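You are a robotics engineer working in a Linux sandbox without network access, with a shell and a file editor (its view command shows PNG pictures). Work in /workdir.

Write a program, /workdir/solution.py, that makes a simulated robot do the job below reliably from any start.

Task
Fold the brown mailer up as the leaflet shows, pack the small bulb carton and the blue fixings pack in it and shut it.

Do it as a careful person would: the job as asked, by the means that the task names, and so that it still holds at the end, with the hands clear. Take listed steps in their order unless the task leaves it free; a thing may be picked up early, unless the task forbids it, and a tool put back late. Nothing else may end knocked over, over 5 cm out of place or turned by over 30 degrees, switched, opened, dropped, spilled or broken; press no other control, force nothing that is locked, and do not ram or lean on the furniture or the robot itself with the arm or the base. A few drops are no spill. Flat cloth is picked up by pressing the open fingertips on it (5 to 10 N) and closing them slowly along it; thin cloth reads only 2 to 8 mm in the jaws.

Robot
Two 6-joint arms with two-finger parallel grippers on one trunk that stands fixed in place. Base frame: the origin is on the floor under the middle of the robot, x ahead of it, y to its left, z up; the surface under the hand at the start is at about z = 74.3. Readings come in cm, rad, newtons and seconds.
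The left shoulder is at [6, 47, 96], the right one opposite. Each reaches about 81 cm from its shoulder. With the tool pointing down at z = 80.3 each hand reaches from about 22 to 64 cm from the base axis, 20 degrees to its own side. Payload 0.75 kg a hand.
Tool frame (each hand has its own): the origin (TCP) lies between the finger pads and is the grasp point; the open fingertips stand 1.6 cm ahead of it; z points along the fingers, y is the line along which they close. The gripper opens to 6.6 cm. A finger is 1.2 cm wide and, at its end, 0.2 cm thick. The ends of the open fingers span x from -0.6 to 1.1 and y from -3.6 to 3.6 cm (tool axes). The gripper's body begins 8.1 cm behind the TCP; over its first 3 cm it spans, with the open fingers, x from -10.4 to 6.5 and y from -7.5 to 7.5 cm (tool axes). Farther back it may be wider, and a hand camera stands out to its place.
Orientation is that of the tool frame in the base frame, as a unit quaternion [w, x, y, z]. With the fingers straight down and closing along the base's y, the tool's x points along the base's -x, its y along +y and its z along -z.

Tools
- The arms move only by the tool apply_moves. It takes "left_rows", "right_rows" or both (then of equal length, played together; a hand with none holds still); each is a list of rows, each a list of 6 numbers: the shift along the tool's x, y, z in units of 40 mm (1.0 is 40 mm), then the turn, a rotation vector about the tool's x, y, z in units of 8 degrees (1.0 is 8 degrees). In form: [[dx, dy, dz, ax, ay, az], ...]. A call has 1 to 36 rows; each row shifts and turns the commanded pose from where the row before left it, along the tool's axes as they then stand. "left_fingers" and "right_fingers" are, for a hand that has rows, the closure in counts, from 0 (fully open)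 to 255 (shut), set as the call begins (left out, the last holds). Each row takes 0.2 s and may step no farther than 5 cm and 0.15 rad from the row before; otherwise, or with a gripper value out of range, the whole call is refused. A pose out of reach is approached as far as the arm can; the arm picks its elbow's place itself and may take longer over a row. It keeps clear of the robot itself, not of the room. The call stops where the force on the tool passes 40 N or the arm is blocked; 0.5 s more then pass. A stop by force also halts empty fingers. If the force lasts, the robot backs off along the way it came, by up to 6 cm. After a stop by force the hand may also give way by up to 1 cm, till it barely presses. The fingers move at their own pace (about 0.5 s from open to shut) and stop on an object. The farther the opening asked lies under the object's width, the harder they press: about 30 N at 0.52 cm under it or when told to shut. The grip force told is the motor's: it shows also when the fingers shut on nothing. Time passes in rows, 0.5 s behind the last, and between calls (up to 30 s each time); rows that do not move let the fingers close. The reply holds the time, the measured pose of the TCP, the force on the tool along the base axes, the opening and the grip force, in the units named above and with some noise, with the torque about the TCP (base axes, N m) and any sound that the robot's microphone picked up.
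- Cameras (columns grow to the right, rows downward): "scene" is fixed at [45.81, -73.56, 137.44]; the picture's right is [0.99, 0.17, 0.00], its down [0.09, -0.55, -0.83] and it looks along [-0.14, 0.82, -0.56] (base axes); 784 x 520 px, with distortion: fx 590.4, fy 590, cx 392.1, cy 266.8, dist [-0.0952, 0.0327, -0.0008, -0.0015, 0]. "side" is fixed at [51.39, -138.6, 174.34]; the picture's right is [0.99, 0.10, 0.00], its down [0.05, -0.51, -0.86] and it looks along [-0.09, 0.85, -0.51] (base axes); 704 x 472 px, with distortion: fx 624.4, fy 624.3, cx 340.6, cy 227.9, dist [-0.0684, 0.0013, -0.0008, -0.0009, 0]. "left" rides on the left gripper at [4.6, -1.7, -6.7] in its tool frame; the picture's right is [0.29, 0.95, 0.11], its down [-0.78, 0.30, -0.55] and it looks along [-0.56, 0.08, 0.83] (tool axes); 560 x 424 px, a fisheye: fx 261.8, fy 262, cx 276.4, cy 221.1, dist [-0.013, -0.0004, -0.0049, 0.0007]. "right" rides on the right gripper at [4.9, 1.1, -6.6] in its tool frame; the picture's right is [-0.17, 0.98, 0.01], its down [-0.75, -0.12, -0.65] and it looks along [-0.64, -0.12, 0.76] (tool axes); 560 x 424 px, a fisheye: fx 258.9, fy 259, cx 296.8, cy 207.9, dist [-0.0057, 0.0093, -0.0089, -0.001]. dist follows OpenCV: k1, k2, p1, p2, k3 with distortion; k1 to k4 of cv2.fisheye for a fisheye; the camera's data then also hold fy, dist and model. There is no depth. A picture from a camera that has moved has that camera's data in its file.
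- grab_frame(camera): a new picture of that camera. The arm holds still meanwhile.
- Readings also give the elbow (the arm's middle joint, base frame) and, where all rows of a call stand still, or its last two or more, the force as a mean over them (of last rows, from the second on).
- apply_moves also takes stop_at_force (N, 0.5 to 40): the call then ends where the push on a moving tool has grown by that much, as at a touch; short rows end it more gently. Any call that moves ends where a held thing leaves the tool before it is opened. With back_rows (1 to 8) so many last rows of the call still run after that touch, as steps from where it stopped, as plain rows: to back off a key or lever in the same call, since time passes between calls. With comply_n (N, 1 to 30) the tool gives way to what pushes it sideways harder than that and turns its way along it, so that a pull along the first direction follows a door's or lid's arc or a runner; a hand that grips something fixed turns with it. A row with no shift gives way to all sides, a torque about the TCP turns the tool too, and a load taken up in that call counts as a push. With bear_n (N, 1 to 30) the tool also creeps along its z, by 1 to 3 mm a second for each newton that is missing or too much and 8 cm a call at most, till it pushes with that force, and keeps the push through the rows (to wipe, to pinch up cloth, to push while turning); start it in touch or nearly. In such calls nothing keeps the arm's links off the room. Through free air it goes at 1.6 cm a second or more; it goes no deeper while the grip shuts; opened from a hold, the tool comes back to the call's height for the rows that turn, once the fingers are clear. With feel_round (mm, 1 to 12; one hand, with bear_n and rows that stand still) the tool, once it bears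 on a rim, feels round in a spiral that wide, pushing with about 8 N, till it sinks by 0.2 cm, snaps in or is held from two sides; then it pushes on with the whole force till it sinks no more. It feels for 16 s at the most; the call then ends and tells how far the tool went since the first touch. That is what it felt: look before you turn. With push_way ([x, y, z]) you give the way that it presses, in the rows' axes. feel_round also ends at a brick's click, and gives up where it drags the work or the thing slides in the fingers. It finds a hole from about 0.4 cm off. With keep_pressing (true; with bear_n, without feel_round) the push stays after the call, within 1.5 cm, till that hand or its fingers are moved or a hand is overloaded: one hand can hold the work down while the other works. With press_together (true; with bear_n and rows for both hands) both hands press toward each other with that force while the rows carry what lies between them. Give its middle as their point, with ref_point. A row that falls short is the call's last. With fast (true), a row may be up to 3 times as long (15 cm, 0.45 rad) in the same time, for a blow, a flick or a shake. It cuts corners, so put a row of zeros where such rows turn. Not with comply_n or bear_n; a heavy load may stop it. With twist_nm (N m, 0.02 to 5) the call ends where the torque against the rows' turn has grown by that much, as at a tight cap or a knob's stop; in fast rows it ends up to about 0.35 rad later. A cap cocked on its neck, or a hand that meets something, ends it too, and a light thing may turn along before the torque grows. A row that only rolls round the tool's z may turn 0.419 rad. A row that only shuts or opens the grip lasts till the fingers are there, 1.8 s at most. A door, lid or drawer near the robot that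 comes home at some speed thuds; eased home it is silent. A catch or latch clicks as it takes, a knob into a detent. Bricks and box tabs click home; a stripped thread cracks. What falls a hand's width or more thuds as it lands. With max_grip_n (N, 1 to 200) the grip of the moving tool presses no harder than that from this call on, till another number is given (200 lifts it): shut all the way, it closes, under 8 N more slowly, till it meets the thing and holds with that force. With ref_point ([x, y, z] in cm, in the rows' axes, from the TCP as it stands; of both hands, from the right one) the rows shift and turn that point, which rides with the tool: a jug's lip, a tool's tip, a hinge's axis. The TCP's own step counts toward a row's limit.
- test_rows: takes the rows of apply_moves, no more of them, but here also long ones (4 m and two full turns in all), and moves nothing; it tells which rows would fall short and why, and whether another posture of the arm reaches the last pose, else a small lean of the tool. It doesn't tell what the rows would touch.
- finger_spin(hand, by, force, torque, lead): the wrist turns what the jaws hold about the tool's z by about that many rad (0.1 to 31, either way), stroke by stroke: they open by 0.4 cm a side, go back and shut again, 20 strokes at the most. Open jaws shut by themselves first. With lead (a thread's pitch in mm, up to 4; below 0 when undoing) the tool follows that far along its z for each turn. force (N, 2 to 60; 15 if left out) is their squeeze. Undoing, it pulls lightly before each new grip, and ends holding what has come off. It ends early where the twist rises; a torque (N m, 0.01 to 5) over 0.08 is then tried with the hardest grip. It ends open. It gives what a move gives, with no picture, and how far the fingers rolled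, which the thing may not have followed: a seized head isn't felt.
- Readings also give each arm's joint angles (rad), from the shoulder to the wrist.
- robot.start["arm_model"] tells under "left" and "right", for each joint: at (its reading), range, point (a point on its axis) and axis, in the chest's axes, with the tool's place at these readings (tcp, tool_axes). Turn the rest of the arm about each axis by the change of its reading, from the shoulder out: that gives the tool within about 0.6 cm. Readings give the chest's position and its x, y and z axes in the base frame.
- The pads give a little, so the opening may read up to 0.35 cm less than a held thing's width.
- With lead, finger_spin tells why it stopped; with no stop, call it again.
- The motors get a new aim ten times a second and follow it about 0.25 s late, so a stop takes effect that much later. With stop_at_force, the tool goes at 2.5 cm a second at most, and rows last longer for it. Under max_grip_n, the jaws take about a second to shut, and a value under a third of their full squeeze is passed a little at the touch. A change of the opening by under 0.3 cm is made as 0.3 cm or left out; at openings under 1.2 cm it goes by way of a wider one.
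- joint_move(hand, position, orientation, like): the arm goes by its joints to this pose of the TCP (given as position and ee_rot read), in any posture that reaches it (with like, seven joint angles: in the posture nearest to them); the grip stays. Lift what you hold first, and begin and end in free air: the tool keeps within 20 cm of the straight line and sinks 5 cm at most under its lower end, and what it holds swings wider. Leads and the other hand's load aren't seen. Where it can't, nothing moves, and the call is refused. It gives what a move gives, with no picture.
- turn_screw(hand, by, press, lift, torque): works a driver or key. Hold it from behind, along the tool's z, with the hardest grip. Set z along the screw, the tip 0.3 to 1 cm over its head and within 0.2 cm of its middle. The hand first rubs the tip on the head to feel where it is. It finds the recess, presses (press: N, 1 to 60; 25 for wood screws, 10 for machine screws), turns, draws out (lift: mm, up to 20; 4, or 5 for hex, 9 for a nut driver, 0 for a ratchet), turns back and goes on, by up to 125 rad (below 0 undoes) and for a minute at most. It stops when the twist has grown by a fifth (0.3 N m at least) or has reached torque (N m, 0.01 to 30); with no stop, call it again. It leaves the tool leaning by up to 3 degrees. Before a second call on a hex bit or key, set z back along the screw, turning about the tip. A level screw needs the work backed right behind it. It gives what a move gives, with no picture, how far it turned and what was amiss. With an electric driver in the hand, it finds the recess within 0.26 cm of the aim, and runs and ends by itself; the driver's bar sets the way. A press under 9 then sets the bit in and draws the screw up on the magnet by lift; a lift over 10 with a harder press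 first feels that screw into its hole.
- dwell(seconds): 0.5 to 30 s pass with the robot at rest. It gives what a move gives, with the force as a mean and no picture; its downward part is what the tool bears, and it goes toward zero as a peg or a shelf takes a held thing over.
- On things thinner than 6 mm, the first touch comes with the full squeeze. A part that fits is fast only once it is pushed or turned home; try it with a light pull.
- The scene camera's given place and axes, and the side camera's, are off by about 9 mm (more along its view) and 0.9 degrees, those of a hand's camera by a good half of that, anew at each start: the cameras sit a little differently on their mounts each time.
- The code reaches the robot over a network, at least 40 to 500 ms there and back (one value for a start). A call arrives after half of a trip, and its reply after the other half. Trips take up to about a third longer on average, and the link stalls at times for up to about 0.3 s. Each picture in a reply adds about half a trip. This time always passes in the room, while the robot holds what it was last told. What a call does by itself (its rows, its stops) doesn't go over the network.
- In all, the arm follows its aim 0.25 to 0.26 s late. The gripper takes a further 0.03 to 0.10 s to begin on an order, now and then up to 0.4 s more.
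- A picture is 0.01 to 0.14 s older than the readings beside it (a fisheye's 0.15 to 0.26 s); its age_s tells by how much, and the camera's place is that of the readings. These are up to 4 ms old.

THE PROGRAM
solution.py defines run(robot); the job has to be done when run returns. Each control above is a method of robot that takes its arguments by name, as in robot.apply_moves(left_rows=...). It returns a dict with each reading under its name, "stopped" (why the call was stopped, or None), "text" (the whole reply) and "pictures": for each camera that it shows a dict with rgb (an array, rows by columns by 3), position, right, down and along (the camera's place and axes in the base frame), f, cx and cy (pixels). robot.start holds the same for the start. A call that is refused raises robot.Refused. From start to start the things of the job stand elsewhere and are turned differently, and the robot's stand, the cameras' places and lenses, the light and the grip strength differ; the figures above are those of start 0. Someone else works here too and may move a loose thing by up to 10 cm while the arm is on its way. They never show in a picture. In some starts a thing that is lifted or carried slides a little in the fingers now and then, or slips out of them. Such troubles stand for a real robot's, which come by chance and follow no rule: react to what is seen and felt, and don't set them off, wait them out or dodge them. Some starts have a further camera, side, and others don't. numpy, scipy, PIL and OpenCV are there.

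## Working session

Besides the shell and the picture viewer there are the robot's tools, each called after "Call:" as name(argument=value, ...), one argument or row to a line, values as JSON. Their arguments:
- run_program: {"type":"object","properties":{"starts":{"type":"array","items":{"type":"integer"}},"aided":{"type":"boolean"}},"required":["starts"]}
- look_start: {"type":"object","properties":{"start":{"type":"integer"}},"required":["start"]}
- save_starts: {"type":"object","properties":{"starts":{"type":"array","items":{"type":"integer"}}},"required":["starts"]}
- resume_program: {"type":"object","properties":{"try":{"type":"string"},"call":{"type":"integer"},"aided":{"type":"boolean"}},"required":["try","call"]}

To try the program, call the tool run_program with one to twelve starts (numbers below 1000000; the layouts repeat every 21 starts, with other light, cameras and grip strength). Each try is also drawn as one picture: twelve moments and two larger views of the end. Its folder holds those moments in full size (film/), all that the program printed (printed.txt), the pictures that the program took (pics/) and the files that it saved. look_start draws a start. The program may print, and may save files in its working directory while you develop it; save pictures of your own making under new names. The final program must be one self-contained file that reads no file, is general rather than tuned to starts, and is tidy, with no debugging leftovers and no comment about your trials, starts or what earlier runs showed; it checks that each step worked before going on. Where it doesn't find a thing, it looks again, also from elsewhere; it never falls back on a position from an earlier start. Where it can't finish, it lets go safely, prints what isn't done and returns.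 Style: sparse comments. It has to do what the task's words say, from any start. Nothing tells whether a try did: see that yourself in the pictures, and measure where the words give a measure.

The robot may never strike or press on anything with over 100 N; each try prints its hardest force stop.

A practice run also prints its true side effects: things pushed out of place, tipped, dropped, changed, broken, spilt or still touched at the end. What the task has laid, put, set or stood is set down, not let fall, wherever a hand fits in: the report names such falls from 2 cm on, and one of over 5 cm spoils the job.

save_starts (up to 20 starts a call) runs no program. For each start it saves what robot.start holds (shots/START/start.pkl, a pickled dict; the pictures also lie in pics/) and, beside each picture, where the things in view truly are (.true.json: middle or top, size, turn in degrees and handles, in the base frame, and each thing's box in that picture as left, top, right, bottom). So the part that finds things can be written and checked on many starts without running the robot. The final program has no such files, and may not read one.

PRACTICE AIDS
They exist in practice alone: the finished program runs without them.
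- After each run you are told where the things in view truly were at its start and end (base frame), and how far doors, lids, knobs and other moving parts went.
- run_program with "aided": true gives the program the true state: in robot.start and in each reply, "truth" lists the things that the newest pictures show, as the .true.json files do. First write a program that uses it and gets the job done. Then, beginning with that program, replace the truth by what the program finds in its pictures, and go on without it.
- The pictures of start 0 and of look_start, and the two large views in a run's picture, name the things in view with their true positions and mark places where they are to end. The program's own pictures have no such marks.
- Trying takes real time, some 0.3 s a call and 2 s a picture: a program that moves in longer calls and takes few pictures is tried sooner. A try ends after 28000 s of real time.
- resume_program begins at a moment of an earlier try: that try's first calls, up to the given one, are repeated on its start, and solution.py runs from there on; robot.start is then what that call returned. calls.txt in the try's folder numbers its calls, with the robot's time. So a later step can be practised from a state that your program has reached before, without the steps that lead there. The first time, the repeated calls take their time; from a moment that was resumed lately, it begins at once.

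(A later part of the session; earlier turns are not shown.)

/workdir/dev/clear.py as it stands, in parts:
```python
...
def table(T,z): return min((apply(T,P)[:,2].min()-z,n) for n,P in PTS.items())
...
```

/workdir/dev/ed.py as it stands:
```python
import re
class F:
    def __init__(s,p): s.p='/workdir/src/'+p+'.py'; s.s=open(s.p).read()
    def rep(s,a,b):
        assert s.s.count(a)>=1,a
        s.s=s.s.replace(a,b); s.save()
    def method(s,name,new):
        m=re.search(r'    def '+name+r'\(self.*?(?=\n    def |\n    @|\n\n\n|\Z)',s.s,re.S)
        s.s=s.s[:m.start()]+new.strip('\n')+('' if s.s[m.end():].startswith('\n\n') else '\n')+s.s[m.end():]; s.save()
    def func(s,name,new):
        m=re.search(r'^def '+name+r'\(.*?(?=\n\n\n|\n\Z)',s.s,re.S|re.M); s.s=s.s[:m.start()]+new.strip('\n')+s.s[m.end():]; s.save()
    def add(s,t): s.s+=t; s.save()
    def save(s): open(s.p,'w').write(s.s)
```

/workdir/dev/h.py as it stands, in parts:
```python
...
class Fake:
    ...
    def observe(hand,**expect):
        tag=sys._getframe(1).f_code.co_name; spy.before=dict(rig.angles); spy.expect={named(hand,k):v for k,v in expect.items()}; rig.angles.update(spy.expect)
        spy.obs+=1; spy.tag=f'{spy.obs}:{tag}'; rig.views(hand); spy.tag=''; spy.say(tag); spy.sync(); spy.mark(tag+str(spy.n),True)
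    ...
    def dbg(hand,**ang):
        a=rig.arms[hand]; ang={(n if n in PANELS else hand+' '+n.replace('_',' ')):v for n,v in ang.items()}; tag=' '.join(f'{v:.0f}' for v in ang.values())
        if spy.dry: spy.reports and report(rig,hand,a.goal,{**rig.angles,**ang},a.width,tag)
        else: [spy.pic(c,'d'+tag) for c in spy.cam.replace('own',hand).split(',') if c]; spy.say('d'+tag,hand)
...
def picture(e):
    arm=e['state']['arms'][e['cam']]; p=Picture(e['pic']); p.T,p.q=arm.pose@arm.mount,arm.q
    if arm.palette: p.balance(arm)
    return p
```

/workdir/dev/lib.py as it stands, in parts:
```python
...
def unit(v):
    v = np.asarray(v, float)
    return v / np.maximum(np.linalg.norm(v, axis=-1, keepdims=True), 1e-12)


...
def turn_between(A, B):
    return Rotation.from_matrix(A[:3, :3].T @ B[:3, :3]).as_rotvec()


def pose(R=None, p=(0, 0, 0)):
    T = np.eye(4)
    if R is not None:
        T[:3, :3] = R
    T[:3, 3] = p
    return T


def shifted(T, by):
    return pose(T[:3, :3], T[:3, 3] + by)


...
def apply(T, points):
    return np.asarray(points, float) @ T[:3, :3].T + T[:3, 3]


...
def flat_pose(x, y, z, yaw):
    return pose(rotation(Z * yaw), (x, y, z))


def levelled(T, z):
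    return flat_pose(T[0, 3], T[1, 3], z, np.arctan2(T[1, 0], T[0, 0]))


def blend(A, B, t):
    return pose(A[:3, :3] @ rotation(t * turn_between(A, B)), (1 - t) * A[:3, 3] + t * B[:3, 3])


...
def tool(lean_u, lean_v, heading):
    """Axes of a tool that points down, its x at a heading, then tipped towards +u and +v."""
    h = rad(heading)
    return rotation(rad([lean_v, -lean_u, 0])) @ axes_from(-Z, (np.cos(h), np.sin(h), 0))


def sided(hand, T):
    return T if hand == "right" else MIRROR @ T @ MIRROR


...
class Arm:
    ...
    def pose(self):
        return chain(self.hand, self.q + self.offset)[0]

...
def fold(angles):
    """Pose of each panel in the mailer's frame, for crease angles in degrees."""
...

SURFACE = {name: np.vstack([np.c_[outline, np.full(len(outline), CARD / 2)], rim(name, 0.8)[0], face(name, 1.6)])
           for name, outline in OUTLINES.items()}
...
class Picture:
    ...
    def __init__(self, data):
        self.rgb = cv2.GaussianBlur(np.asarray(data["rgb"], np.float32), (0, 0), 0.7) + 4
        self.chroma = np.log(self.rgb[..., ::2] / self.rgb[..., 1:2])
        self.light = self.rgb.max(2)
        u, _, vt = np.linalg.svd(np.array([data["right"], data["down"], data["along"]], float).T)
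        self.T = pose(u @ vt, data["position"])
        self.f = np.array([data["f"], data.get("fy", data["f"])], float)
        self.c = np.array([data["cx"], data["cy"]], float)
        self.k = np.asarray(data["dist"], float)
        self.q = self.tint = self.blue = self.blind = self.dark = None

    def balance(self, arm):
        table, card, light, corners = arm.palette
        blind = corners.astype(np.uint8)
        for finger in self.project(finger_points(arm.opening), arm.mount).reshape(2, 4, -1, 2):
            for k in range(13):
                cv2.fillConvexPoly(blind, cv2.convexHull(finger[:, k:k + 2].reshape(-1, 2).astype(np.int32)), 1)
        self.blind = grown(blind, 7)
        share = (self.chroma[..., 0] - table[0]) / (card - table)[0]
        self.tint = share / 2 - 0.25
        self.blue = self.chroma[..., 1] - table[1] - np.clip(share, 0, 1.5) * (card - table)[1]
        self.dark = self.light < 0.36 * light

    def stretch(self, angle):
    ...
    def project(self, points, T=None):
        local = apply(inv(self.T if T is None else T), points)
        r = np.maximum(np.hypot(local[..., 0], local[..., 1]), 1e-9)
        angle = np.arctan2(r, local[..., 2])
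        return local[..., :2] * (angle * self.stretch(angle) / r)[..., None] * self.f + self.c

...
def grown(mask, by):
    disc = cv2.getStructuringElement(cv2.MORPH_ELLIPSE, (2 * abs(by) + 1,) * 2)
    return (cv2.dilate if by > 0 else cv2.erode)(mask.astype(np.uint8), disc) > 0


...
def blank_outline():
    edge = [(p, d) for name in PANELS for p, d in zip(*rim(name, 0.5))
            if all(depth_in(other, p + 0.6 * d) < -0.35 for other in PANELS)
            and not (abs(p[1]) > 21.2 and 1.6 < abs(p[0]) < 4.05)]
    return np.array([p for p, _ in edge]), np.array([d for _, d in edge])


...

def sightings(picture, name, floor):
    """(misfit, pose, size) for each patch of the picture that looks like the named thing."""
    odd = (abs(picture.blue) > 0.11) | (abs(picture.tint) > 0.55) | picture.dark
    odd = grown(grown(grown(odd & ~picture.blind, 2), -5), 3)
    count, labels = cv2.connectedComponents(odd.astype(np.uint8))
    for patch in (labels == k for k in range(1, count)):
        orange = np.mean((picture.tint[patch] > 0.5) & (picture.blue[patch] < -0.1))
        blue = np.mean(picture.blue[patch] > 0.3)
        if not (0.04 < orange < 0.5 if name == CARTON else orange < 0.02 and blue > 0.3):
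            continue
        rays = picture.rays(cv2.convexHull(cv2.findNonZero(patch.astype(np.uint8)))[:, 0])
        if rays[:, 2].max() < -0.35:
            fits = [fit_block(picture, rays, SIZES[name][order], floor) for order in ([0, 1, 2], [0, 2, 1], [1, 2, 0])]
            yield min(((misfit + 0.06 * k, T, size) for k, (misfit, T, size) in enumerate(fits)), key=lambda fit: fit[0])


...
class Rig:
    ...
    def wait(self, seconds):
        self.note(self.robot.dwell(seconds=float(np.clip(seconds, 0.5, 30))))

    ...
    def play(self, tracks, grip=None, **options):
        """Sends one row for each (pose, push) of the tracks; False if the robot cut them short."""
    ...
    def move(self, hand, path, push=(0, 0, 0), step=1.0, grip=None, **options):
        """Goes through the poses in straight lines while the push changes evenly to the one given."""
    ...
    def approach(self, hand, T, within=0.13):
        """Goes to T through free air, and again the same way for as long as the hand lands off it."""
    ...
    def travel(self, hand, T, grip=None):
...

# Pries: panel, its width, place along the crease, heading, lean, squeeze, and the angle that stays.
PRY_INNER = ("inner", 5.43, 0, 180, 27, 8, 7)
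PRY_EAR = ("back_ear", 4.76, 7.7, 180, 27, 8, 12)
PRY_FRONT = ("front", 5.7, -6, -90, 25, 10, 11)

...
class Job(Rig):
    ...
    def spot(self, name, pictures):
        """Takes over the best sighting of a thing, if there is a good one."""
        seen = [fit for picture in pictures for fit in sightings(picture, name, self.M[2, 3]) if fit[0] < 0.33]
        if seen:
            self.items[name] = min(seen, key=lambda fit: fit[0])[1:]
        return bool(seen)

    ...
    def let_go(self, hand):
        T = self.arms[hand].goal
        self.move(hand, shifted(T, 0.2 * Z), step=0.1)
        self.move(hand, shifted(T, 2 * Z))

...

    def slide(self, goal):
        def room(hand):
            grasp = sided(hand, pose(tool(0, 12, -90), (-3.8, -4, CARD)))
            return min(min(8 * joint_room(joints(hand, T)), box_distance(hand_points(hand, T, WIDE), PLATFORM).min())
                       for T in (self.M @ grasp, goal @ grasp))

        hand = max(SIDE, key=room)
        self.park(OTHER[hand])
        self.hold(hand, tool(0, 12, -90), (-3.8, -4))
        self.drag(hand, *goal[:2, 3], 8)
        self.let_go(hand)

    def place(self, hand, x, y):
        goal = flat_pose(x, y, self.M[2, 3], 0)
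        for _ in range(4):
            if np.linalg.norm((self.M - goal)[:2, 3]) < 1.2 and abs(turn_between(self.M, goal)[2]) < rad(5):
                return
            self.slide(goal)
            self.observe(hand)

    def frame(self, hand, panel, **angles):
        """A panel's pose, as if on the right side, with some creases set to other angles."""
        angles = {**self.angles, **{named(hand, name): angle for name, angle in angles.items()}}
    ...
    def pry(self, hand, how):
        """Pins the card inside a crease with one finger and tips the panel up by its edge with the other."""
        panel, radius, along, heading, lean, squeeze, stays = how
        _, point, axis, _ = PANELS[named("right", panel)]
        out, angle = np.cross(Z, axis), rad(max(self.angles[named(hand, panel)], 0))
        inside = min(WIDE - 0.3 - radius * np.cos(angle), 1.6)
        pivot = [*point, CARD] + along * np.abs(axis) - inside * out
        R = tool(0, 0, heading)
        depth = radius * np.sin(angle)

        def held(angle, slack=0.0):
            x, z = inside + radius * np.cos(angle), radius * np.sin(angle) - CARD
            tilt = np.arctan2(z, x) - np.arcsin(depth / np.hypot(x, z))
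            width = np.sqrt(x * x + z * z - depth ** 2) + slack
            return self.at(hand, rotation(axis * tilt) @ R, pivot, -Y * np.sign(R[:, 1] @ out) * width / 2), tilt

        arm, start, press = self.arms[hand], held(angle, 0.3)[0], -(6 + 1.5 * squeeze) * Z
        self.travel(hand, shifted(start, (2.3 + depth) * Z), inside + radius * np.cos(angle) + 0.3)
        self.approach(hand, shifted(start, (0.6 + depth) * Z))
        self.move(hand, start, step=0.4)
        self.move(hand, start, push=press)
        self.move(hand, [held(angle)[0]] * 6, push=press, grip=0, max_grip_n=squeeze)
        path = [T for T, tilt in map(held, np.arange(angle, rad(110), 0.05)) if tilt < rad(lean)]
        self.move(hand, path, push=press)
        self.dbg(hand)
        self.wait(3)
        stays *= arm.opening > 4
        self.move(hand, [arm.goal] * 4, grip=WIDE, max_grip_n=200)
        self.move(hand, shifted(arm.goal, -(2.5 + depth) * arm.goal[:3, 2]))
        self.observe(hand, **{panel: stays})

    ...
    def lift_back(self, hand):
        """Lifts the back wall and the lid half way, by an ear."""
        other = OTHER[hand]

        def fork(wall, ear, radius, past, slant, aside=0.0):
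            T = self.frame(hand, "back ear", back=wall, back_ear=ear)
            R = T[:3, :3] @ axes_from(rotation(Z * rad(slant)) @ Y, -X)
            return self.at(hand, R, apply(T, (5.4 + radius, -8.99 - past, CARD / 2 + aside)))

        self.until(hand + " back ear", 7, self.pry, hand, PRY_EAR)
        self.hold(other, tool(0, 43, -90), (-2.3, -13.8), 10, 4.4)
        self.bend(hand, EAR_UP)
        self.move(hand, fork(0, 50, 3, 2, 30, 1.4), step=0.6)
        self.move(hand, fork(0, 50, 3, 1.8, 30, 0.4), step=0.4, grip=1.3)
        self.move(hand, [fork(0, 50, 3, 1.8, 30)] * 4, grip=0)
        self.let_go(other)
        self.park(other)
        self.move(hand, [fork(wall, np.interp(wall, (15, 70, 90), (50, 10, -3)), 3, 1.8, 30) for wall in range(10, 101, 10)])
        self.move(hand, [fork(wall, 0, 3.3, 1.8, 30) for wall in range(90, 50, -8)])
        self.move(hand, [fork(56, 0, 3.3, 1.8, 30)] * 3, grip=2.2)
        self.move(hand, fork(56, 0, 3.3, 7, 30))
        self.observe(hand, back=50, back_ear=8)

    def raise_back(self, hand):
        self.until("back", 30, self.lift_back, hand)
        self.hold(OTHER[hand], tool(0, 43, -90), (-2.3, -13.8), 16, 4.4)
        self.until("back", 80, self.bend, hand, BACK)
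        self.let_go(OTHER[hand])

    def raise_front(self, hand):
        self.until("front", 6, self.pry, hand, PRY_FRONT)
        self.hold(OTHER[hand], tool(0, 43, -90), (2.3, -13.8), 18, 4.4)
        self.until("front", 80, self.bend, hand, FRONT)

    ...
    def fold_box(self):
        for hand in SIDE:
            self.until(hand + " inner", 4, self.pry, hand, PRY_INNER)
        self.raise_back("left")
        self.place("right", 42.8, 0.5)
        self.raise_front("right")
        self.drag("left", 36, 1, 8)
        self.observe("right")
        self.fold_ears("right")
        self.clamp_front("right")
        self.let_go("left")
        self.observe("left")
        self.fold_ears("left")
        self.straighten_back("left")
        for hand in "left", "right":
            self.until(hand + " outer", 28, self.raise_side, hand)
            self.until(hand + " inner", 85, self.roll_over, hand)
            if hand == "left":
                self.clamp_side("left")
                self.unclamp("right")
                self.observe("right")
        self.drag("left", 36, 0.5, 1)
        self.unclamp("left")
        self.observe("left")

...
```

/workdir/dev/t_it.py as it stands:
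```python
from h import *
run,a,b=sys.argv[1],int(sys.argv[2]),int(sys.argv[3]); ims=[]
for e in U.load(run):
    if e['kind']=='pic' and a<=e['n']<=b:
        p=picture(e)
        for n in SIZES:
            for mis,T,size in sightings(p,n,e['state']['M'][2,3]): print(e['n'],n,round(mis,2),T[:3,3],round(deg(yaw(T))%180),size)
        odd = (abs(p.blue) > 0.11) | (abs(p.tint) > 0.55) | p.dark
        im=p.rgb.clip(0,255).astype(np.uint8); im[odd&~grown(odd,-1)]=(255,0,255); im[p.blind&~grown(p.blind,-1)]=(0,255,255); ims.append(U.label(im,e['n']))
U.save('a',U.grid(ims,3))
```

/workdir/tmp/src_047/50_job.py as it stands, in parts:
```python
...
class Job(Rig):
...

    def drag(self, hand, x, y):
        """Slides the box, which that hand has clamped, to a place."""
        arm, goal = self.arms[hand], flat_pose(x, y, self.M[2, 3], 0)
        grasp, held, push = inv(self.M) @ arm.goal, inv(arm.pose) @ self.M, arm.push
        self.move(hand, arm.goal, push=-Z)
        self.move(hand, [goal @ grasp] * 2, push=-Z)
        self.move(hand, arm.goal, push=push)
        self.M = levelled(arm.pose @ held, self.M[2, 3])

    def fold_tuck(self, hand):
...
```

View /workdir/tmp/a.png

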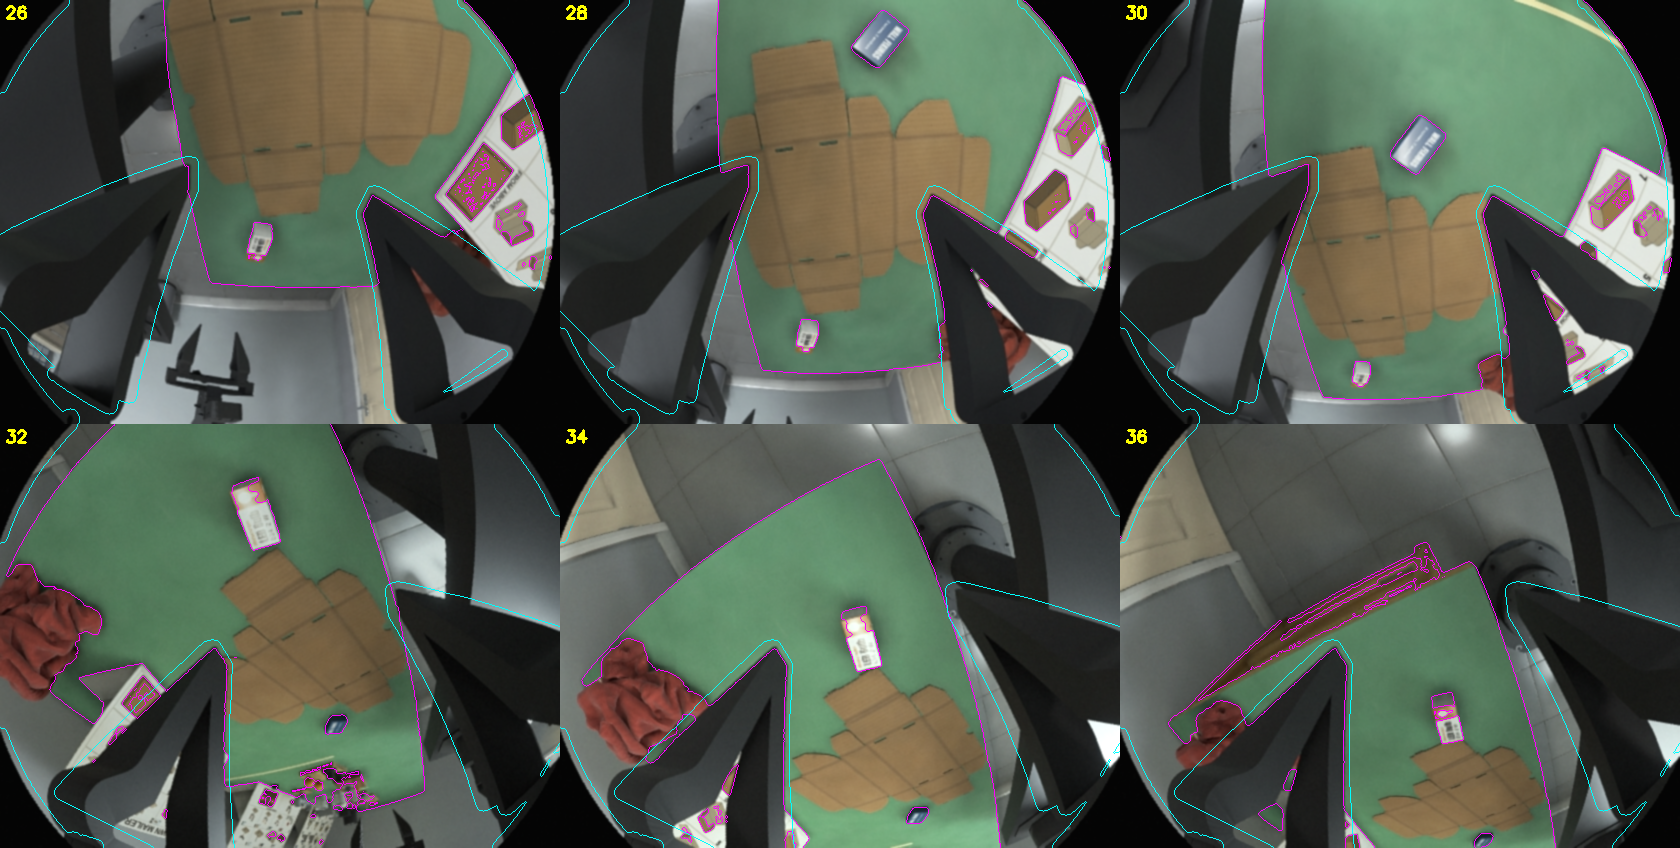

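```bash
cd /workdir && python3 - <<'E'
import sys; sys.path.insert(0,'dev')
from ed import F
f=F('30_vision')
f.rep('for k in range(13):','for k in range(16):')
f.rep('''        self.dark = self.light < 0.36 * light
''','''        self.cool = (self.chroma - table) @ (-1, 1)
        self.dark = self.light < 0.36 * light

    def covered(self, M, angles):
        """The pixels that show the mailer."""
        mask = np.zeros(self.light.shape, np.uint8)
        for name, T in fold(angles).items():
            cv2.fillPoly(mask, [self.project(apply(M @ T, RIMS[name][0])).astype(np.int32)], 1)
        return mask
''')
f.rep('self.blue = self.blind = self.dark = None','self.blue = self.cool = self.blind = self.dark = None')
F('20_model').rep('SURFACE = {','RIMS = {name: rim(name, 0.5) for name in PANELS}\nSURFACE = {')
f.rep('zip(*rim(name, 0.5))','zip(*RIMS[name])')
f=F('33_items')
f.rep('def sightings(picture, name, floor):','def sightings(picture, name, floor, mailer):')
f.rep('''    odd = (abs(picture.blue) > 0.11) | (abs(picture.tint) > 0.55) | picture.dark
''','''    odd = (abs(picture.blue) > 0.11) | (picture.tint > np.where(grown(mailer, 8), 0.55, -0.1)) | picture.dark
''')
i=f.s.index('        orange = np'); k=f.s.index('            continue')
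f.s=f.s[:i]+'''        if (picture.cool[patch].mean() > 0.1) != (name == PACK) or picture.dark[patch].mean() > 0.6:
'''+f.s[k:]; f.save()
f=F('50_job')
f.rep('''        seen = [fit for picture in pictures for fit in sightings(picture, name, self.M[2, 3]) if fit[0] < 0.33]''','''        seen = [fit for picture in pictures
                for fit in sightings(picture, name, self.M[2, 3], picture.covered(self.M, self.angles)) if fit[0] < 0.33]''')
f.method('hold','''
    def press(self, hand, T, force, opening):
        self.travel(hand, shifted(T, 2 * Z), opening)
        self.move(hand, T, step=0.7)
        self.move(hand, T, push=-force * Z)

    def hold(self, hand, u, force):
        """Holds the mailer down by its flat side wall."""
        self.press(hand, self.at(hand, tool(0, 43, -90), (u, -13.8, CARD), 0.49 * X), force, 4.4)
''')
f.rep('self.hold(other, tool(0, 43, -90), (-2.3, -13.8), 10, 4.4)','self.hold(other, -2.3, 10)')
f.rep('self.hold(OTHER[hand], tool(0, 43, -90), (-2.3, -13.8), 16, 4.4)','self.hold(OTHER[hand], -2.3, 16)')
f.rep('self.hold(OTHER[hand], tool(0, 43, -90), (2.3, -13.8), 18, 4.4)','self.hold(OTHER[hand], 2.3, 18)')
f.method('slide','''
    def slide(self, goal):
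        """Pins both side walls with the fingertips and moves the mailer along the table."""
        def pinned(hand, M):
            point = apply(M, pins[hand])
            R = tool(np.clip(1.5 * (point[0] - 36), -18, 8), 30, -90)
            return shifted(sided(hand, pose(R, R @ X * -0.49)), point)

        pins, tracks = {}, {}
        for hand, side in SIDE.items():
            pins[hand] = np.array([0, 13.5 * side, CARD])
            if self.angles["back"] < 20:
                pins[hand][:2] = np.clip(36 - apply(self.M, pins[hand])[0], -3, 4.2), 12 * side
            self.press(hand, pinned(hand, self.M), 7, 0)
            count = int(np.linalg.norm((goal - self.M)[:2, 3]) + 14 * abs(turn_between(self.M, goal)[2])) + 3
            way = [pinned(hand, blend(self.M, goal, t)) for t in np.linspace(0, 1, count)]
            tracks[hand] = [(B, 3 * unit((B - A)[:3, 3]) - 7 * Z) for A, B in zip(way, way[1:])]
        self.play(tracks)
        self.M = goal
        self.play({hand: [(shifted(arm.goal, 0.2 * Z), arm.push * k) for k in (0.6, 0.3, 0)] for hand, arm in self.arms.items()})
        self.play({hand: [(shifted(arm.goal, k * Z), arm.push) for k in (1, 2)] for hand, arm in self.arms.items()})
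''')
f.rep('''("inner", 5.43, 0,''','''("inner", 5.43, 0.3, 0,'''); f.rep('("back_ear", 4.76, 7.7','("back_ear", 4.76, 1.4, 7.7'); f.rep('("front", 5.7, -6','("front", 5.7, 0.45, -6')
f.rep('# Pries: panel, its width, place along the crease, heading, lean, squeeze, and the angle that stays.','# Pries: panel, its width, pin inside and along the crease, heading, lean, squeeze, the angle that stays.')
f.rep('panel, radius, along, heading','panel, radius, inside, along, heading')
f.rep('''        inside = min(WIDE - 0.3 - radius * np.cos(angle), 1.6)
''','')
i=f.s.index('        arm, start, press = '); k=f.s.index('        self.dbg(hand)\n        self.wait(3)')
f.s=f.s[:i]+'''        arm, start, press = self.arms[hand], held(angle, 0.43)[0], -(6 + 1.5 * squeeze) * Z
        width = inside + radius * np.cos(angle)
        self.travel(hand, shifted(start, (2.3 + depth) * Z), width + 0.43)
        self.approach(hand, shifted(start, (0.6 + depth) * Z))
        self.move(hand, start, step=0.4)
        self.move(hand, start, push=-9 * Z)
        self.move(hand, [held(angle)[0]] * 3, push=-9 * Z, grip=width - 0.15)
        self.move(hand, [held(angle)[0]] * 6, push=press, grip=0, max_grip_n=squeeze)
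        angles = angle + np.r_[np.arange(0, 0.06, 0.012), np.arange(0.08, 1.5, 0.05)]
        self.move(hand, [T for T, tilt in map(held, angles) if tilt < rad(lean)], push=press)
'''+f.s[k:]; f.save()
f.rep('''        self.drag("left", 36, 1, 8)
        self.observe("right")
''','''        self.let_go("left")
        self.place("right", 36, 1)
        self.hold("left", 0, 14)
''')
f.rep('self.drag("left", 36, 0.5, 1)','self.drag("left", 36, 0.5)')
f.method('drag','''
    def drag(self, hand, x, y):
        """Slides the box, which that hand has clamped, to a place."""
        arm, goal = self.arms[hand], flat_pose(x, y, self.M[2, 3], 0)
        grasp, held = inv(self.M) @ arm.goal, inv(arm.pose) @ self.M
        self.move(hand, arm.goal, push=-Z)
        self.move(hand, [goal @ grasp] * 2, push=-Z)
        self.M = levelled(arm.pose @ held, self.M[2, 3])
''')
E
sed -i "s/sightings(p,n,e\['state'\]\['M'\]\[2,3\])/sightings(p,n,e['state']['M'][2,3],p.covered(e['state']['M'],e['state']['angles']))/" dev/t_it.py
for s in 0 9 13 10; do echo $s; dev/dry $s | grep -v "ltable\|^G\|^place"; done; python3 dev/t_it.py 48 25 60
```

```text
0
calls 567 time 1026
9
   warn 137: {'ljoint': -0.01} ['raise_back', 'until', 'lift_back', 'move']
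calls 565 time 1016
13
   warn 137: {'ljoint': -0.0} ['raise_back', 'until', 'lift_back', 'move']
calls 566 time 1020
10
calls 567 time 1026
26 small bulb carton 0.12 [ 38.31 -14.55  74.71] 87 [7.11 3.07 3.11]
28 small bulb carton 3.52 [19.69 24.74 83.63] 63 [13.69  4.93 20.95]
28 small bulb carton 0.13 [ 38.34 -14.42  74.7 ] 86 [7.03 3.07 3.1 ]
28 blue fixings pack 0.1 [39.76 36.25 73.99] 65 [6.03 3.95 1.67]
30 small bulb carton 3.47 [19.08 37.84 83.4 ] 65 [13.54  4.68 20.5 ]
30 small bulb carton 0.84 [56.61 59.72 74.88] 5 [11.63  1.75  3.46]
30 small bulb carton 0.15 [39.45 36.43 74.65] 63 [6.14 3.28 3.  ]
30 small bulb carton 0.17 [ 38.32 -14.73  74.7 ] 86 [7.21 2.97 3.09]
32 small bulb carton 0.06 [ 37.91 -14.05  74.74] 87 [7.08 3.19 3.17]
32 blue fixings pack 0.21 [39.25 37.37 73.95] 64 [6.05 3.63 1.6 ]
34 small bulb carton 0.08 [ 38.24 -13.98  74.72] 88 [7.04 3.15 3.14]
34 blue fixings pack 0.22 [39.55 37.77 73.94] 63 [5.84 3.63 1.57]
36 small bulb carton 0.09 [ 38.53 -13.81  74.72] 88 [7.03 3.13 3.13]
38 small bulb carton 0.03 [ 38.09 -14.11  74.72] 87 [7.05 3.15 3.14]
51 small bulb carton 0.96 [49.6  56.9  74.24] 1 [8.66 0.52 2.18]
51 small bulb carton 0.95 [58.68 59.4  73.49] 100 [0.6  1.1  0.68]
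51 small bulb carton 0.96 [57.25 59.25 73.48] 20 [0.55 1.07 0.66]
51 small bulb carton 1.03 [47.38 63.69 74.49] 159 [9.67 1.06 2.68]
51 small bulb carton 0.95 [60.53 59.62 73.49] 20 [0.56 1.09 0.67]
51 blue fixings pack 0.1 [39.62 36.21 73.98] 64 [6.02 3.92 1.66]
```

```bash
cd /workdir && python3 - <<'E'
import sys; sys.path.insert(0,'dev')
from ed import F
F('33_items').rep('(picture.cool[patch].mean() > 0.1)','(np.percentile(picture.cool[patch], [5, 95]).sum() > 0)')
E
dev/build; python3 dev/t_it.py 48 30 30
```

```text
30 small bulb carton 3.47 [19.08 37.84 83.4 ] 65 [13.54  4.68 20.5 ]
30 small bulb carton 0.84 [56.61 59.72 74.88] 5 [11.63  1.75  3.46]
30 small bulb carton 0.17 [ 38.32 -14.73  74.7 ] 86 [7.21 2.97 3.09]
30 blue fixings pack 0.1 [39.64 36.28 73.99] 64 [6.11 3.94 1.68]
```

Call:
run_program(
  starts=[8,10,0,11],
  aided=true,
)

```text
start 8: the program ran to its end; ended at 517 s after 249 calls; force stops 0; side effects: none; picture: runs/049_start8/film.png
truly, at the start (base frame, cm): brown mailer middle [36.7, 12.2, 73.4], turned -73.0 degrees; small bulb carton middle [38.6, -15.2, 74.9], turned -94.0 degrees; brown mailer inside top [37.0, 12.3, 73.6], turned -73.0 degrees; blue fixings pack middle [40.7, 35.4, 74.2], turned -117.0 degrees; brown mailer right front ear middle [32.1, -1.0, 73.4], turned to -0.0 degrees (shut 90.0, open 0.0); brown mailer right outer wall middle [40.2, 0.5, 73.4], turned to -0.0 degrees (shut 90.0, open 0.0); brown mailer right wall top middle [41.1, -2.6, 73.4], turned to 0.0 degrees (shut 90.0, open 0.0); brown mailer right inner wall middle [42.0, -5.7, 73.4], turned to 0.0 degrees (shut 90.0, open 0.0); brown mailer front wall middle [28.7, 9.9, 73.4], turned to 0.0 degrees (shut 90.0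, open 0.0); brown mailer right back ear middle [47.7, 3.7, 73.4], turned to 0.0 degrees (shut 90.0, open 0.0); brown mailer left back ear middle [41.2, 25.4, 73.4], turned to 0.0 degrees (shut 90.0, open 0.0); brown mailer left lid wing middle [49.5, 26.8, 73.4], turned to 0.0 degrees (shut 90.0, open 0.0); brown mailer back wall middle [44.6, 14.6, 73.4], turned to -0.0 degrees (shut 90.0, open 0.0); brown mailer left wall top middle [32.2, 27.1, 73.4], turned to 0.0 degrees (shut 90.0, open 0.0); brown mailer left inner wall middle [31.3, 30.1, 73.4], turned to 0.0 degrees (shut 90.0, open 0.0); brown mailer left outer wall middle [33.1, 24.0, 73.4], turned to -0.0 degrees (shut 90.0, open 0.0)
truly, at the end (base frame, cm): brown mailer middle [34.1, 2.1, 73.4], turned -90.0 degrees; small bulb carton middle [45.2, -28.9, 74.9], turned -93.0 degrees; brown mailer inside top [34.5, 2.1, 73.6], turned -90.0 degrees; blue fixings pack middle [40.3, 37.7, 74.2], turned -117.0 degrees; brown mailer left inner wall middle [34.3, 20.7, 74.0], turned to 10.9 degrees (shut 90.0, open 0.0); brown mailer right inner wall middle [34.0, -16.5, 74.1], turned to 12.1 degrees (shut 90.0, open 0.0); brown mailer left wall top middle [34.3, 17.5, 73.4], turned to -0.4 degrees (shut 90.0, open 0.0); brown mailer right wall top middle [34.0, -13.4, 73.4], turned to 0.4 degrees (shut 90.0, open 0.0); brown mailer left outer wall middle [34.2, 14.3, 73.4], turned to 0.0 degrees (shut 90.0, open 0.0); brown mailer right outer wall middle [34.0, -10.2, 73.4], turned to -0.0 degrees (shut 90.0, open 0.0); brown mailer left back ear middle [42.4, 13.3, 73.9], turned to 11.3 degrees (shut 90.0, open 0.0); brown mailer right back ear middle [42.2, -9.4, 73.5], turned to 0.9 degrees (shut 90.0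, open 0.0); brown mailer left front ear middle [26.1, 13.5, 73.4], turned to 0.0 degrees (shut 90.0, open 0.0); brown mailer right front ear middle [25.9, -9.2, 73.5], turned to 0.8 degrees (shut 90.0, open 0.0); brown mailer left lid wing middle [50.7, 12.2, 73.4], turned to 0.1 degrees (shut 90.0, open 0.0); brown mailer right lid wing middle [50.6, -8.4, 73.5], turned to 1.3 degrees (shut 90.0, open 0.0)
truly, parts that move: brown mailer right front ear turns from 90 (shut) to 0 (open) degrees: -0 at the start, -0 to 4.4 on the way, 0.8 at the end; brown mailer right outer wall turns from 90 (shut) to 0 (open) degrees: -0 at the start, -0 to 4.8 on the way, -0 at the end; brown mailer right wall top turns from 90 (shut) to 0 (open) degrees: 0 at the start, -0.1 to 0.4 on the way, 0.4 at the end; brown mailer right inner wall turns from 90 (shut) to 0 (open) degrees: 0 at the start, 0 to 29.9 on the way, 12.1 at the end; brown mailer front wall turns from 90 (shut) to 0 (open) degrees: 0 at the start, 0 to 0 on the way, 0 at the end; brown mailer right back ear turns from 90 (shut) to 0 (open) degrees: 0 at the start, 0 to 4.2 on the way, 0.9 at the end; brown mailer left back ear turns from 90 (shut) to 0 (open) degrees: 0 at the start, 0 to 38 on the way, 11.3 at the end; brown mailer left lid wing turns from 90 (shut) to 0 (open) degrees: 0 at the start, 0 to 0.1 on the way, 0.1 at the end

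start 10: the program ran to its end; ended at 450 s after 239 calls; force stops 0; side effects: none; picture: runs/049_start10/film.png
truly, at the start (base frame, cm): brown mailer middle [39.5, -8.8, 74.0], turned -125.0 degrees; small bulb carton middle [41.4, -37.2, 75.5], turned -92.0 degrees; brown mailer inside top [39.9, -9.0, 74.2], turned -125.0 degrees; blue fixings pack middle [42.4, 22.3, 74.8], turned -110.0 degrees; brown mailer left front ear middle [39.4, 5.2, 74.0], turned to -0.0 degrees (shut 90.0, open 0.0); brown mailer front wall middle [32.8, -4.0, 74.0], turned to 0.0 degrees (shut 90.0, open 0.0); brown mailer right wall top middle [30.6, -21.4, 74.0], turned to 0.0 degrees (shut 90.0, open 0.0); brown mailer right outer wall middle [32.5, -18.8, 74.0], turned to -0.0 degrees (shut 90.0, open 0.0); brown mailer right inner wall middle [28.7, -24.0, 74.0], turned to 0.0 degrees (shut 90.0, open 0.0); brown mailer right back ear middle [39.6, -22.8, 74.0], turned to 0.0 degrees (shut 90.0, open 0.0); brown mailer left outer wall middle [46.6, 1.2, 74.0], turned to -0.0 degrees (shut 90.0, open 0.0); brown mailer left wall top middle [48.5, 3.8, 74.0], turned to 0.0 degrees (shut 90.0, open 0.0); brown mailer left inner wall middle [50.3, 6.4, 74.0], turned to 0.0 degrees (shut 90.0, open 0.0); brown mailer right front ear middle [26.3, -13.4, 74.0], turned to -0.0 degrees (shut 90.0, open 0.0); brown mailer right lid wing middle [47.0, -26.8, 74.0], turned to 0.0 degrees (shut 90.0, open 0.0); brown mailer back wall middle [46.3, -13.6, 74.0], turned to -0.0 degrees (shut 90.0, open 0.0)
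truly, at the end (base frame, cm): brown mailer middle [34.3, 2.6, 74.0], turned -92.0 degrees; small bulb carton middle [41.4, -37.2, 75.5], turned -92.0 degrees; brown mailer inside top [34.7, 2.6, 74.2], turned -92.0 degrees; blue fixings pack middle [42.8, 38.5, 74.8], turned -111.0 degrees; brown mailer right inner wall middle [33.7, -16.0, 74.6], turned to 10.8 degrees (shut 90.0, open 0.0); brown mailer left inner wall middle [34.9, 21.2, 74.4], turned to 9.4 degrees (shut 90.0, open 0.0); brown mailer right wall top middle [33.8, -12.9, 74.0], turned to 0.2 degrees (shut 90.0, open 0.0); brown mailer left wall top middle [34.8, 18.1, 74.0], turned to -1.3 degrees (shut 90.0, open 0.0); brown mailer right outer wall middle [33.9, -9.6, 74.0], turned to -0.0 degrees (shut 90.0, open 0.0); brown mailer left outer wall middle [34.7, 14.8, 74.0], turned to 0.1 degrees (shut 90.0, open 0.0); brown mailer right back ear middle [42.1, -9.0, 74.1], turned to 1.0 degrees (shut 90.0, open 0.0); brown mailer left back ear middle [42.8, 13.6, 74.7], turned to 17.6 degrees (shut 90.0, open 0.0); brown mailer left front ear middle [26.5, 14.2, 74.0], turned to 0.4 degrees (shut 90.0, open 0.0); brown mailer right front ear middle [25.8, -8.5, 74.1], turned to 1.0 degrees (shut 90.0, open 0.0); brown mailer right lid wing middle [50.5, -8.3, 74.1], turned to 1.4 degrees (shut 90.0, open 0.0); brown mailer left lid wing middle [51.2, 12.4, 74.0], turned to 0.1 degrees (shut 90.0, open 0.0)
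truly, parts that move: brown mailer left front ear turns from 90 (shut) to 0 (open) degrees: -0 at the start, -0 to 0.5 on the way, 0.4 at the end; brown mailer front wall turns from 90 (shut) to 0 (open) degrees: 0 at the start, 0 to 0 on the way, -0 at the end; brown mailer right wall top turns from 90 (shut) to 0 (open) degrees: 0 at the start, -0.2 to 0.2 on the way, 0.2 at the end; brown mailer right outer wall turns from 90 (shut) to 0 (open) degrees: -0 at the start, -0 to 4.5 on the way, -0 at the end; brown mailer right inner wall turns from 90 (shut) to 0 (open) degrees: 0 at the start, 0 to 28.9 on the way, 10.8 at the end; brown mailer right back ear turns from 90 (shut) to 0 (open) degrees: 0 at the start, 0 to 4.2 on the way, 1 at the end; brown mailer left outer wall turns from 90 (shut) to 0 (open) degrees: -0 at the start, -1.4 to 0.2 on the way, 0.1 at the end; brown mailer left wall top turns from 90 (shut) to 0 (open) degrees: 0 at the start, -4 to 0.1 on the way, -1.3 at the end

start 0: the program ran to its end; ended at 436 s after 246 calls; force stops 0; side effects: none; picture: runs/049_start0/film.png
truly, at the start (base frame, cm): brown mailer middle [37.2, 3.2, 74.5], turned -48.0 degrees; small bulb carton middle [38.0, -24.3, 75.9], turned -74.0 degrees; brown mailer inside top [37.5, 3.4, 74.6], turned -48.0 degrees; blue fixings pack middle [30.0, 40.4, 75.2], turned -111.0 degrees; brown mailer left back ear middle [35.7, 17.1, 74.5], turned to 0.0 degrees (shut 90.0, open 0.0); brown mailer left lid wing middle [42.7, 21.9, 74.5], turned to 0.0 degrees (shut 90.0, open 0.0); brown mailer right front ear middle [38.6, -10.7, 74.5], turned to -0.0 degrees (shut 90.0, open 0.0); brown mailer left wall top middle [26.9, 14.8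, 74.5], turned to 0.0 degrees (shut 90.0, open 0.0); brown mailer left inner wall middle [24.8, 17.1, 74.5], turned to 0.0 degrees (shut 90.0, open 0.0); brown mailer left outer wall middle [29.0, 12.3, 74.5], turned to -0.0 degrees (shut 90.0, open 0.0); brown mailer front wall middle [31.0, -2.3, 74.5], turned to 0.0 degrees (shut 90.0, open 0.0); brown mailer right outer wall middle [45.3, -6.0, 74.5], turned to -0.0 degrees (shut 90.0, open 0.0); brown mailer back wall middle [43.4, 8.7, 74.5], turned to -0.0 degrees (shut 90.0, open 0.0); brown mailer right wall top middle [47.5, -8.4, 74.5], turned to 0.0 degrees (shut 90.0, open 0.0); brown mailer lid middle [49.5, 14.1, 74.5], turned to -0.0 degrees (shut 90.0, open 0.0); brown mailer right inner wall middle [49.6, -10.8, 74.5], turned to 0.0 degrees (shut 90.0, open 0.0)
truly, at the end (base frame, cm): brown mailer middle [33.8, 3.1, 74.5], turned -91.0 degrees; small bulb carton middle [28.7, -28.9, 75.9], turned -77.0 degrees; brown mailer inside top [34.2, 3.1, 74.6], turned -91.0 degrees; blue fixings pack middle [30.0, 40.4, 75.2], turned -111.0 degrees; brown mailer left inner wall middle [34.1, 21.7, 74.9], turned to 9.4 degrees (shut 90.0, open 0.0); brown mailer right inner wall middle [33.5, -15.5, 75.0], turned to 10.6 degrees (shut 90.0, open 0.0); brown mailer left wall top middle [34.0, 18.6, 74.5], turned to -0.4 degrees (shut 90.0, open 0.0); brown mailer right wall top middle [33.6, -12.4, 74.5], turned to 0.3 degrees (shut 90.0, open 0.0); brown mailer left outer wall middle [34.0, 15.4, 74.5], turned to 0.0 degrees (shut 90.0, open 0.0); brown mailer right outer wall middle [33.6, -9.1, 74.5], turned to -0.0 degrees (shut 90.0, open 0.0); brown mailer left back ear middle [42.1, 14.3, 74.9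], turned to 9.9 degrees (shut 90.0, open 0.0); brown mailer right back ear middle [41.8, -8.4, 74.5], turned to 0.9 degrees (shut 90.0, open 0.0); brown mailer left front ear middle [25.8, 14.6, 74.5], turned to 0.0 degrees (shut 90.0, open 0.0); brown mailer right front ear middle [25.5, -8.1, 74.5], turned to 0.8 degrees (shut 90.0, open 0.0); brown mailer right lid wing middle [50.1, -7.4, 74.5], turned to 1.3 degrees (shut 90.0, open 0.0); brown mailer left lid wing middle [50.5, 13.2, 74.5], turned to 0.1 degrees (shut 90.0, open 0.0)
truly, parts that move: brown mailer left back ear turns from 90 (shut) to 0 (open) degrees: 0 at the start, 0 to 45.6 on the way, 9.9 at the end; brown mailer left lid wing turns from 90 (shut) to 0 (open) degrees: 0 at the start, 0 to 0.1 on the way, 0.1 at the end; brown mailer right front ear turns from 90 (shut) to 0 (open) degrees: -0 at the start, -0 to 4 on the way, 0.8 at the end; brown mailer left wall top turns from 90 (shut) to 0 (open) degrees: 0 at the start, -0.4 to 0.2 on the way, -0.4 at the end; brown mailer left inner wall turns from 90 (shut) to 0 (open) degrees: 0 at the start, 0 to 28.8 on the way, 9.4 at the end; brown mailer left outer wall turns from 90 (shut) to 0 (open) degrees: -0 at the start, -0 to 0.1 on the way, 0 at the end; brown mailer front wall turns from 90 (shut) to 0 (open) degrees: 0 at the start, 0 to 0 on the way, 0 at the end; brown mailer right outer wall turns from 90 (shut) to 0 (open) degrees: -0 at the start, -0.1 to 4.2 on the way, -0 at the end

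start 11: the program ran to its end; ended at 418 s after 224 calls; force stops 0; side effects: none; picture: runs/049_start11/film.png
truly, at the start (base frame, cm): brown mailer middle [30.1, -8.8, 73.3], turned -118.0 degrees; small bulb carton middle [27.6, -40.5, 74.7], turned -124.0 degrees; brown mailer inside top [30.4, -9.0, 73.4], turned -118.0 degrees; blue fixings pack middle [28.1, 16.6, 74.0], turned -138.0 degrees; brown mailer left outer wall middle [35.8, 2.0, 73.3], turned to -0.0 degrees (shut 90.0, open 0.0); brown mailer left wall top middle [37.4, 4.9, 73.3], turned to 0.0 degrees (shut 90.0, open 0.0); brown mailer left inner wall middle [38.9, 7.7, 73.3], turned to 0.0 degrees (shut 90.0, open 0.0); brown mailer left front ear middle [28.2, 5.1, 73.3], turned to -0.0 degrees (shut 90.0, open 0.0); brown mailer left back ear middle [42.6, -2.6, 73.3], turned to 0.0 degrees (shut 90.0, open 0.0); brown mailer front wall middle [22.8, -4.9, 73.3], turned to 0.0 degrees (shut 90.0, open 0.0); brown mailer back wall middle [37.4, -12.7, 73.3], turned to -0.0 degrees (shut 90.0, open 0.0); brown mailer left lid wing middle [49.5, -7.5, 73.3], turned to 0.0 degrees (shut 90.0, open 0.0); brown mailer lid middle [44.6, -16.6, 73.3], turned to -0.0 degrees (shut 90.0, open 0.0); brown mailer right outer wall middle [24.3, -19.6, 73.3], turned to -0.0 degrees (shut 90.0, open 0.0); brown mailer right front ear middle [17.5, -15.0, 73.3], turned to -0.0 degrees (shut 90.0, open 0.0); brown mailer right back ear middle [31.9, -22.7, 73.3], turned to 0.0 degrees (shut 90.0, open 0.0)
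truly, at the end (base frame, cm): brown mailer middle [30.6, 2.3, 73.3], turned -94.0 degrees; small bulb carton middle [27.6, -40.5, 74.7], turned -124.0 degrees; brown mailer inside top [31.0, 2.3, 73.5], turned -94.0 degrees; blue fixings pack middle [27.8, 32.9, 74.0], turned -139.0 degrees; brown mailer left inner wall middle [31.9, 20.9, 73.7], turned to 9.3 degrees (shut 90.0, open 0.0); brown mailer right inner wall middle [29.3, -16.2, 73.9], turned to 10.8 degrees (shut 90.0, open 0.0); brown mailer left wall top middle [31.7, 17.8, 73.3], turned to -0.7 degrees (shut 90.0, open 0.0); brown mailer right wall top middle [29.5, -13.1, 73.3], turned to 0.4 degrees (shut 90.0, open 0.0); brown mailer left outer wall middle [31.5, 14.6, 73.3], turned to 0.1 degrees (shut 90.0, open 0.0); brown mailer right outer wall middle [29.7, -9.9, 73.3], turned to -0.0 degrees (shut 90.0, open 0.0); brown mailer right back ear middle [37.9, -9.6, 73.3], turned to 0.9 degrees (shut 90.0, open 0.0); brown mailer left back ear middle [39.5, 13.0, 74.1], turned to 19.4 degrees (shut 90.0, open 0.0); brown mailer left front ear middle [23.3, 14.3, 73.3], turned to 0.0 degrees (shut 90.0, open 0.0); brown mailer right front ear middle [21.6, -8.4, 73.3], turned to 0.8 degrees (shut 90.0, open 0.0); brown mailer right lid wing middle [46.3, -9.1, 73.4], turned to 1.3 degrees (shut 90.0, open 0.0); brown mailer left lid wing middle [47.8, 11.5, 73.3], turned to 0.1 degrees (shut 90.0, open 0.0)
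truly, parts that move: brown mailer left outer wall turns from 90 (shut) to 0 (open) degrees: -0 at the start, -0.2 to 0.8 on the way, 0.1 at the end; brown mailer left wall top turns from 90 (shut) to 0 (open) degrees: 0 at the start, -0.7 to 0.1 on the way, -0.7 at the end; brown mailer left inner wall turns from 90 (shut) to 0 (open) degrees: 0 at the start, 0 to 28.7 on the way, 9.3 at the end; brown mailer left front ear turns from 90 (shut) to 0 (open) degrees: -0 at the start, -0 to 0.1 on the way, 0 at the end; brown mailer left back ear turns from 90 (shut) to 0 (open) degrees: 0 at the start, 0 to 55.8 on the way, 19.4 at the end; brown mailer front wall turns from 90 (shut) to 0 (open) degrees: 0 at the start, 0 to 0 on the way, 0 at the end; brown mailer back wall turns from 90 (shut) to 0 (open) degrees: -0 at the start, -0 to 0.5 on the way, -0 at the end; brown mailer left lid wing turns from 90 (shut) to 0 (open) degrees: 0 at the start, 0 to 0.2 on the way, 0.1 at the end
```

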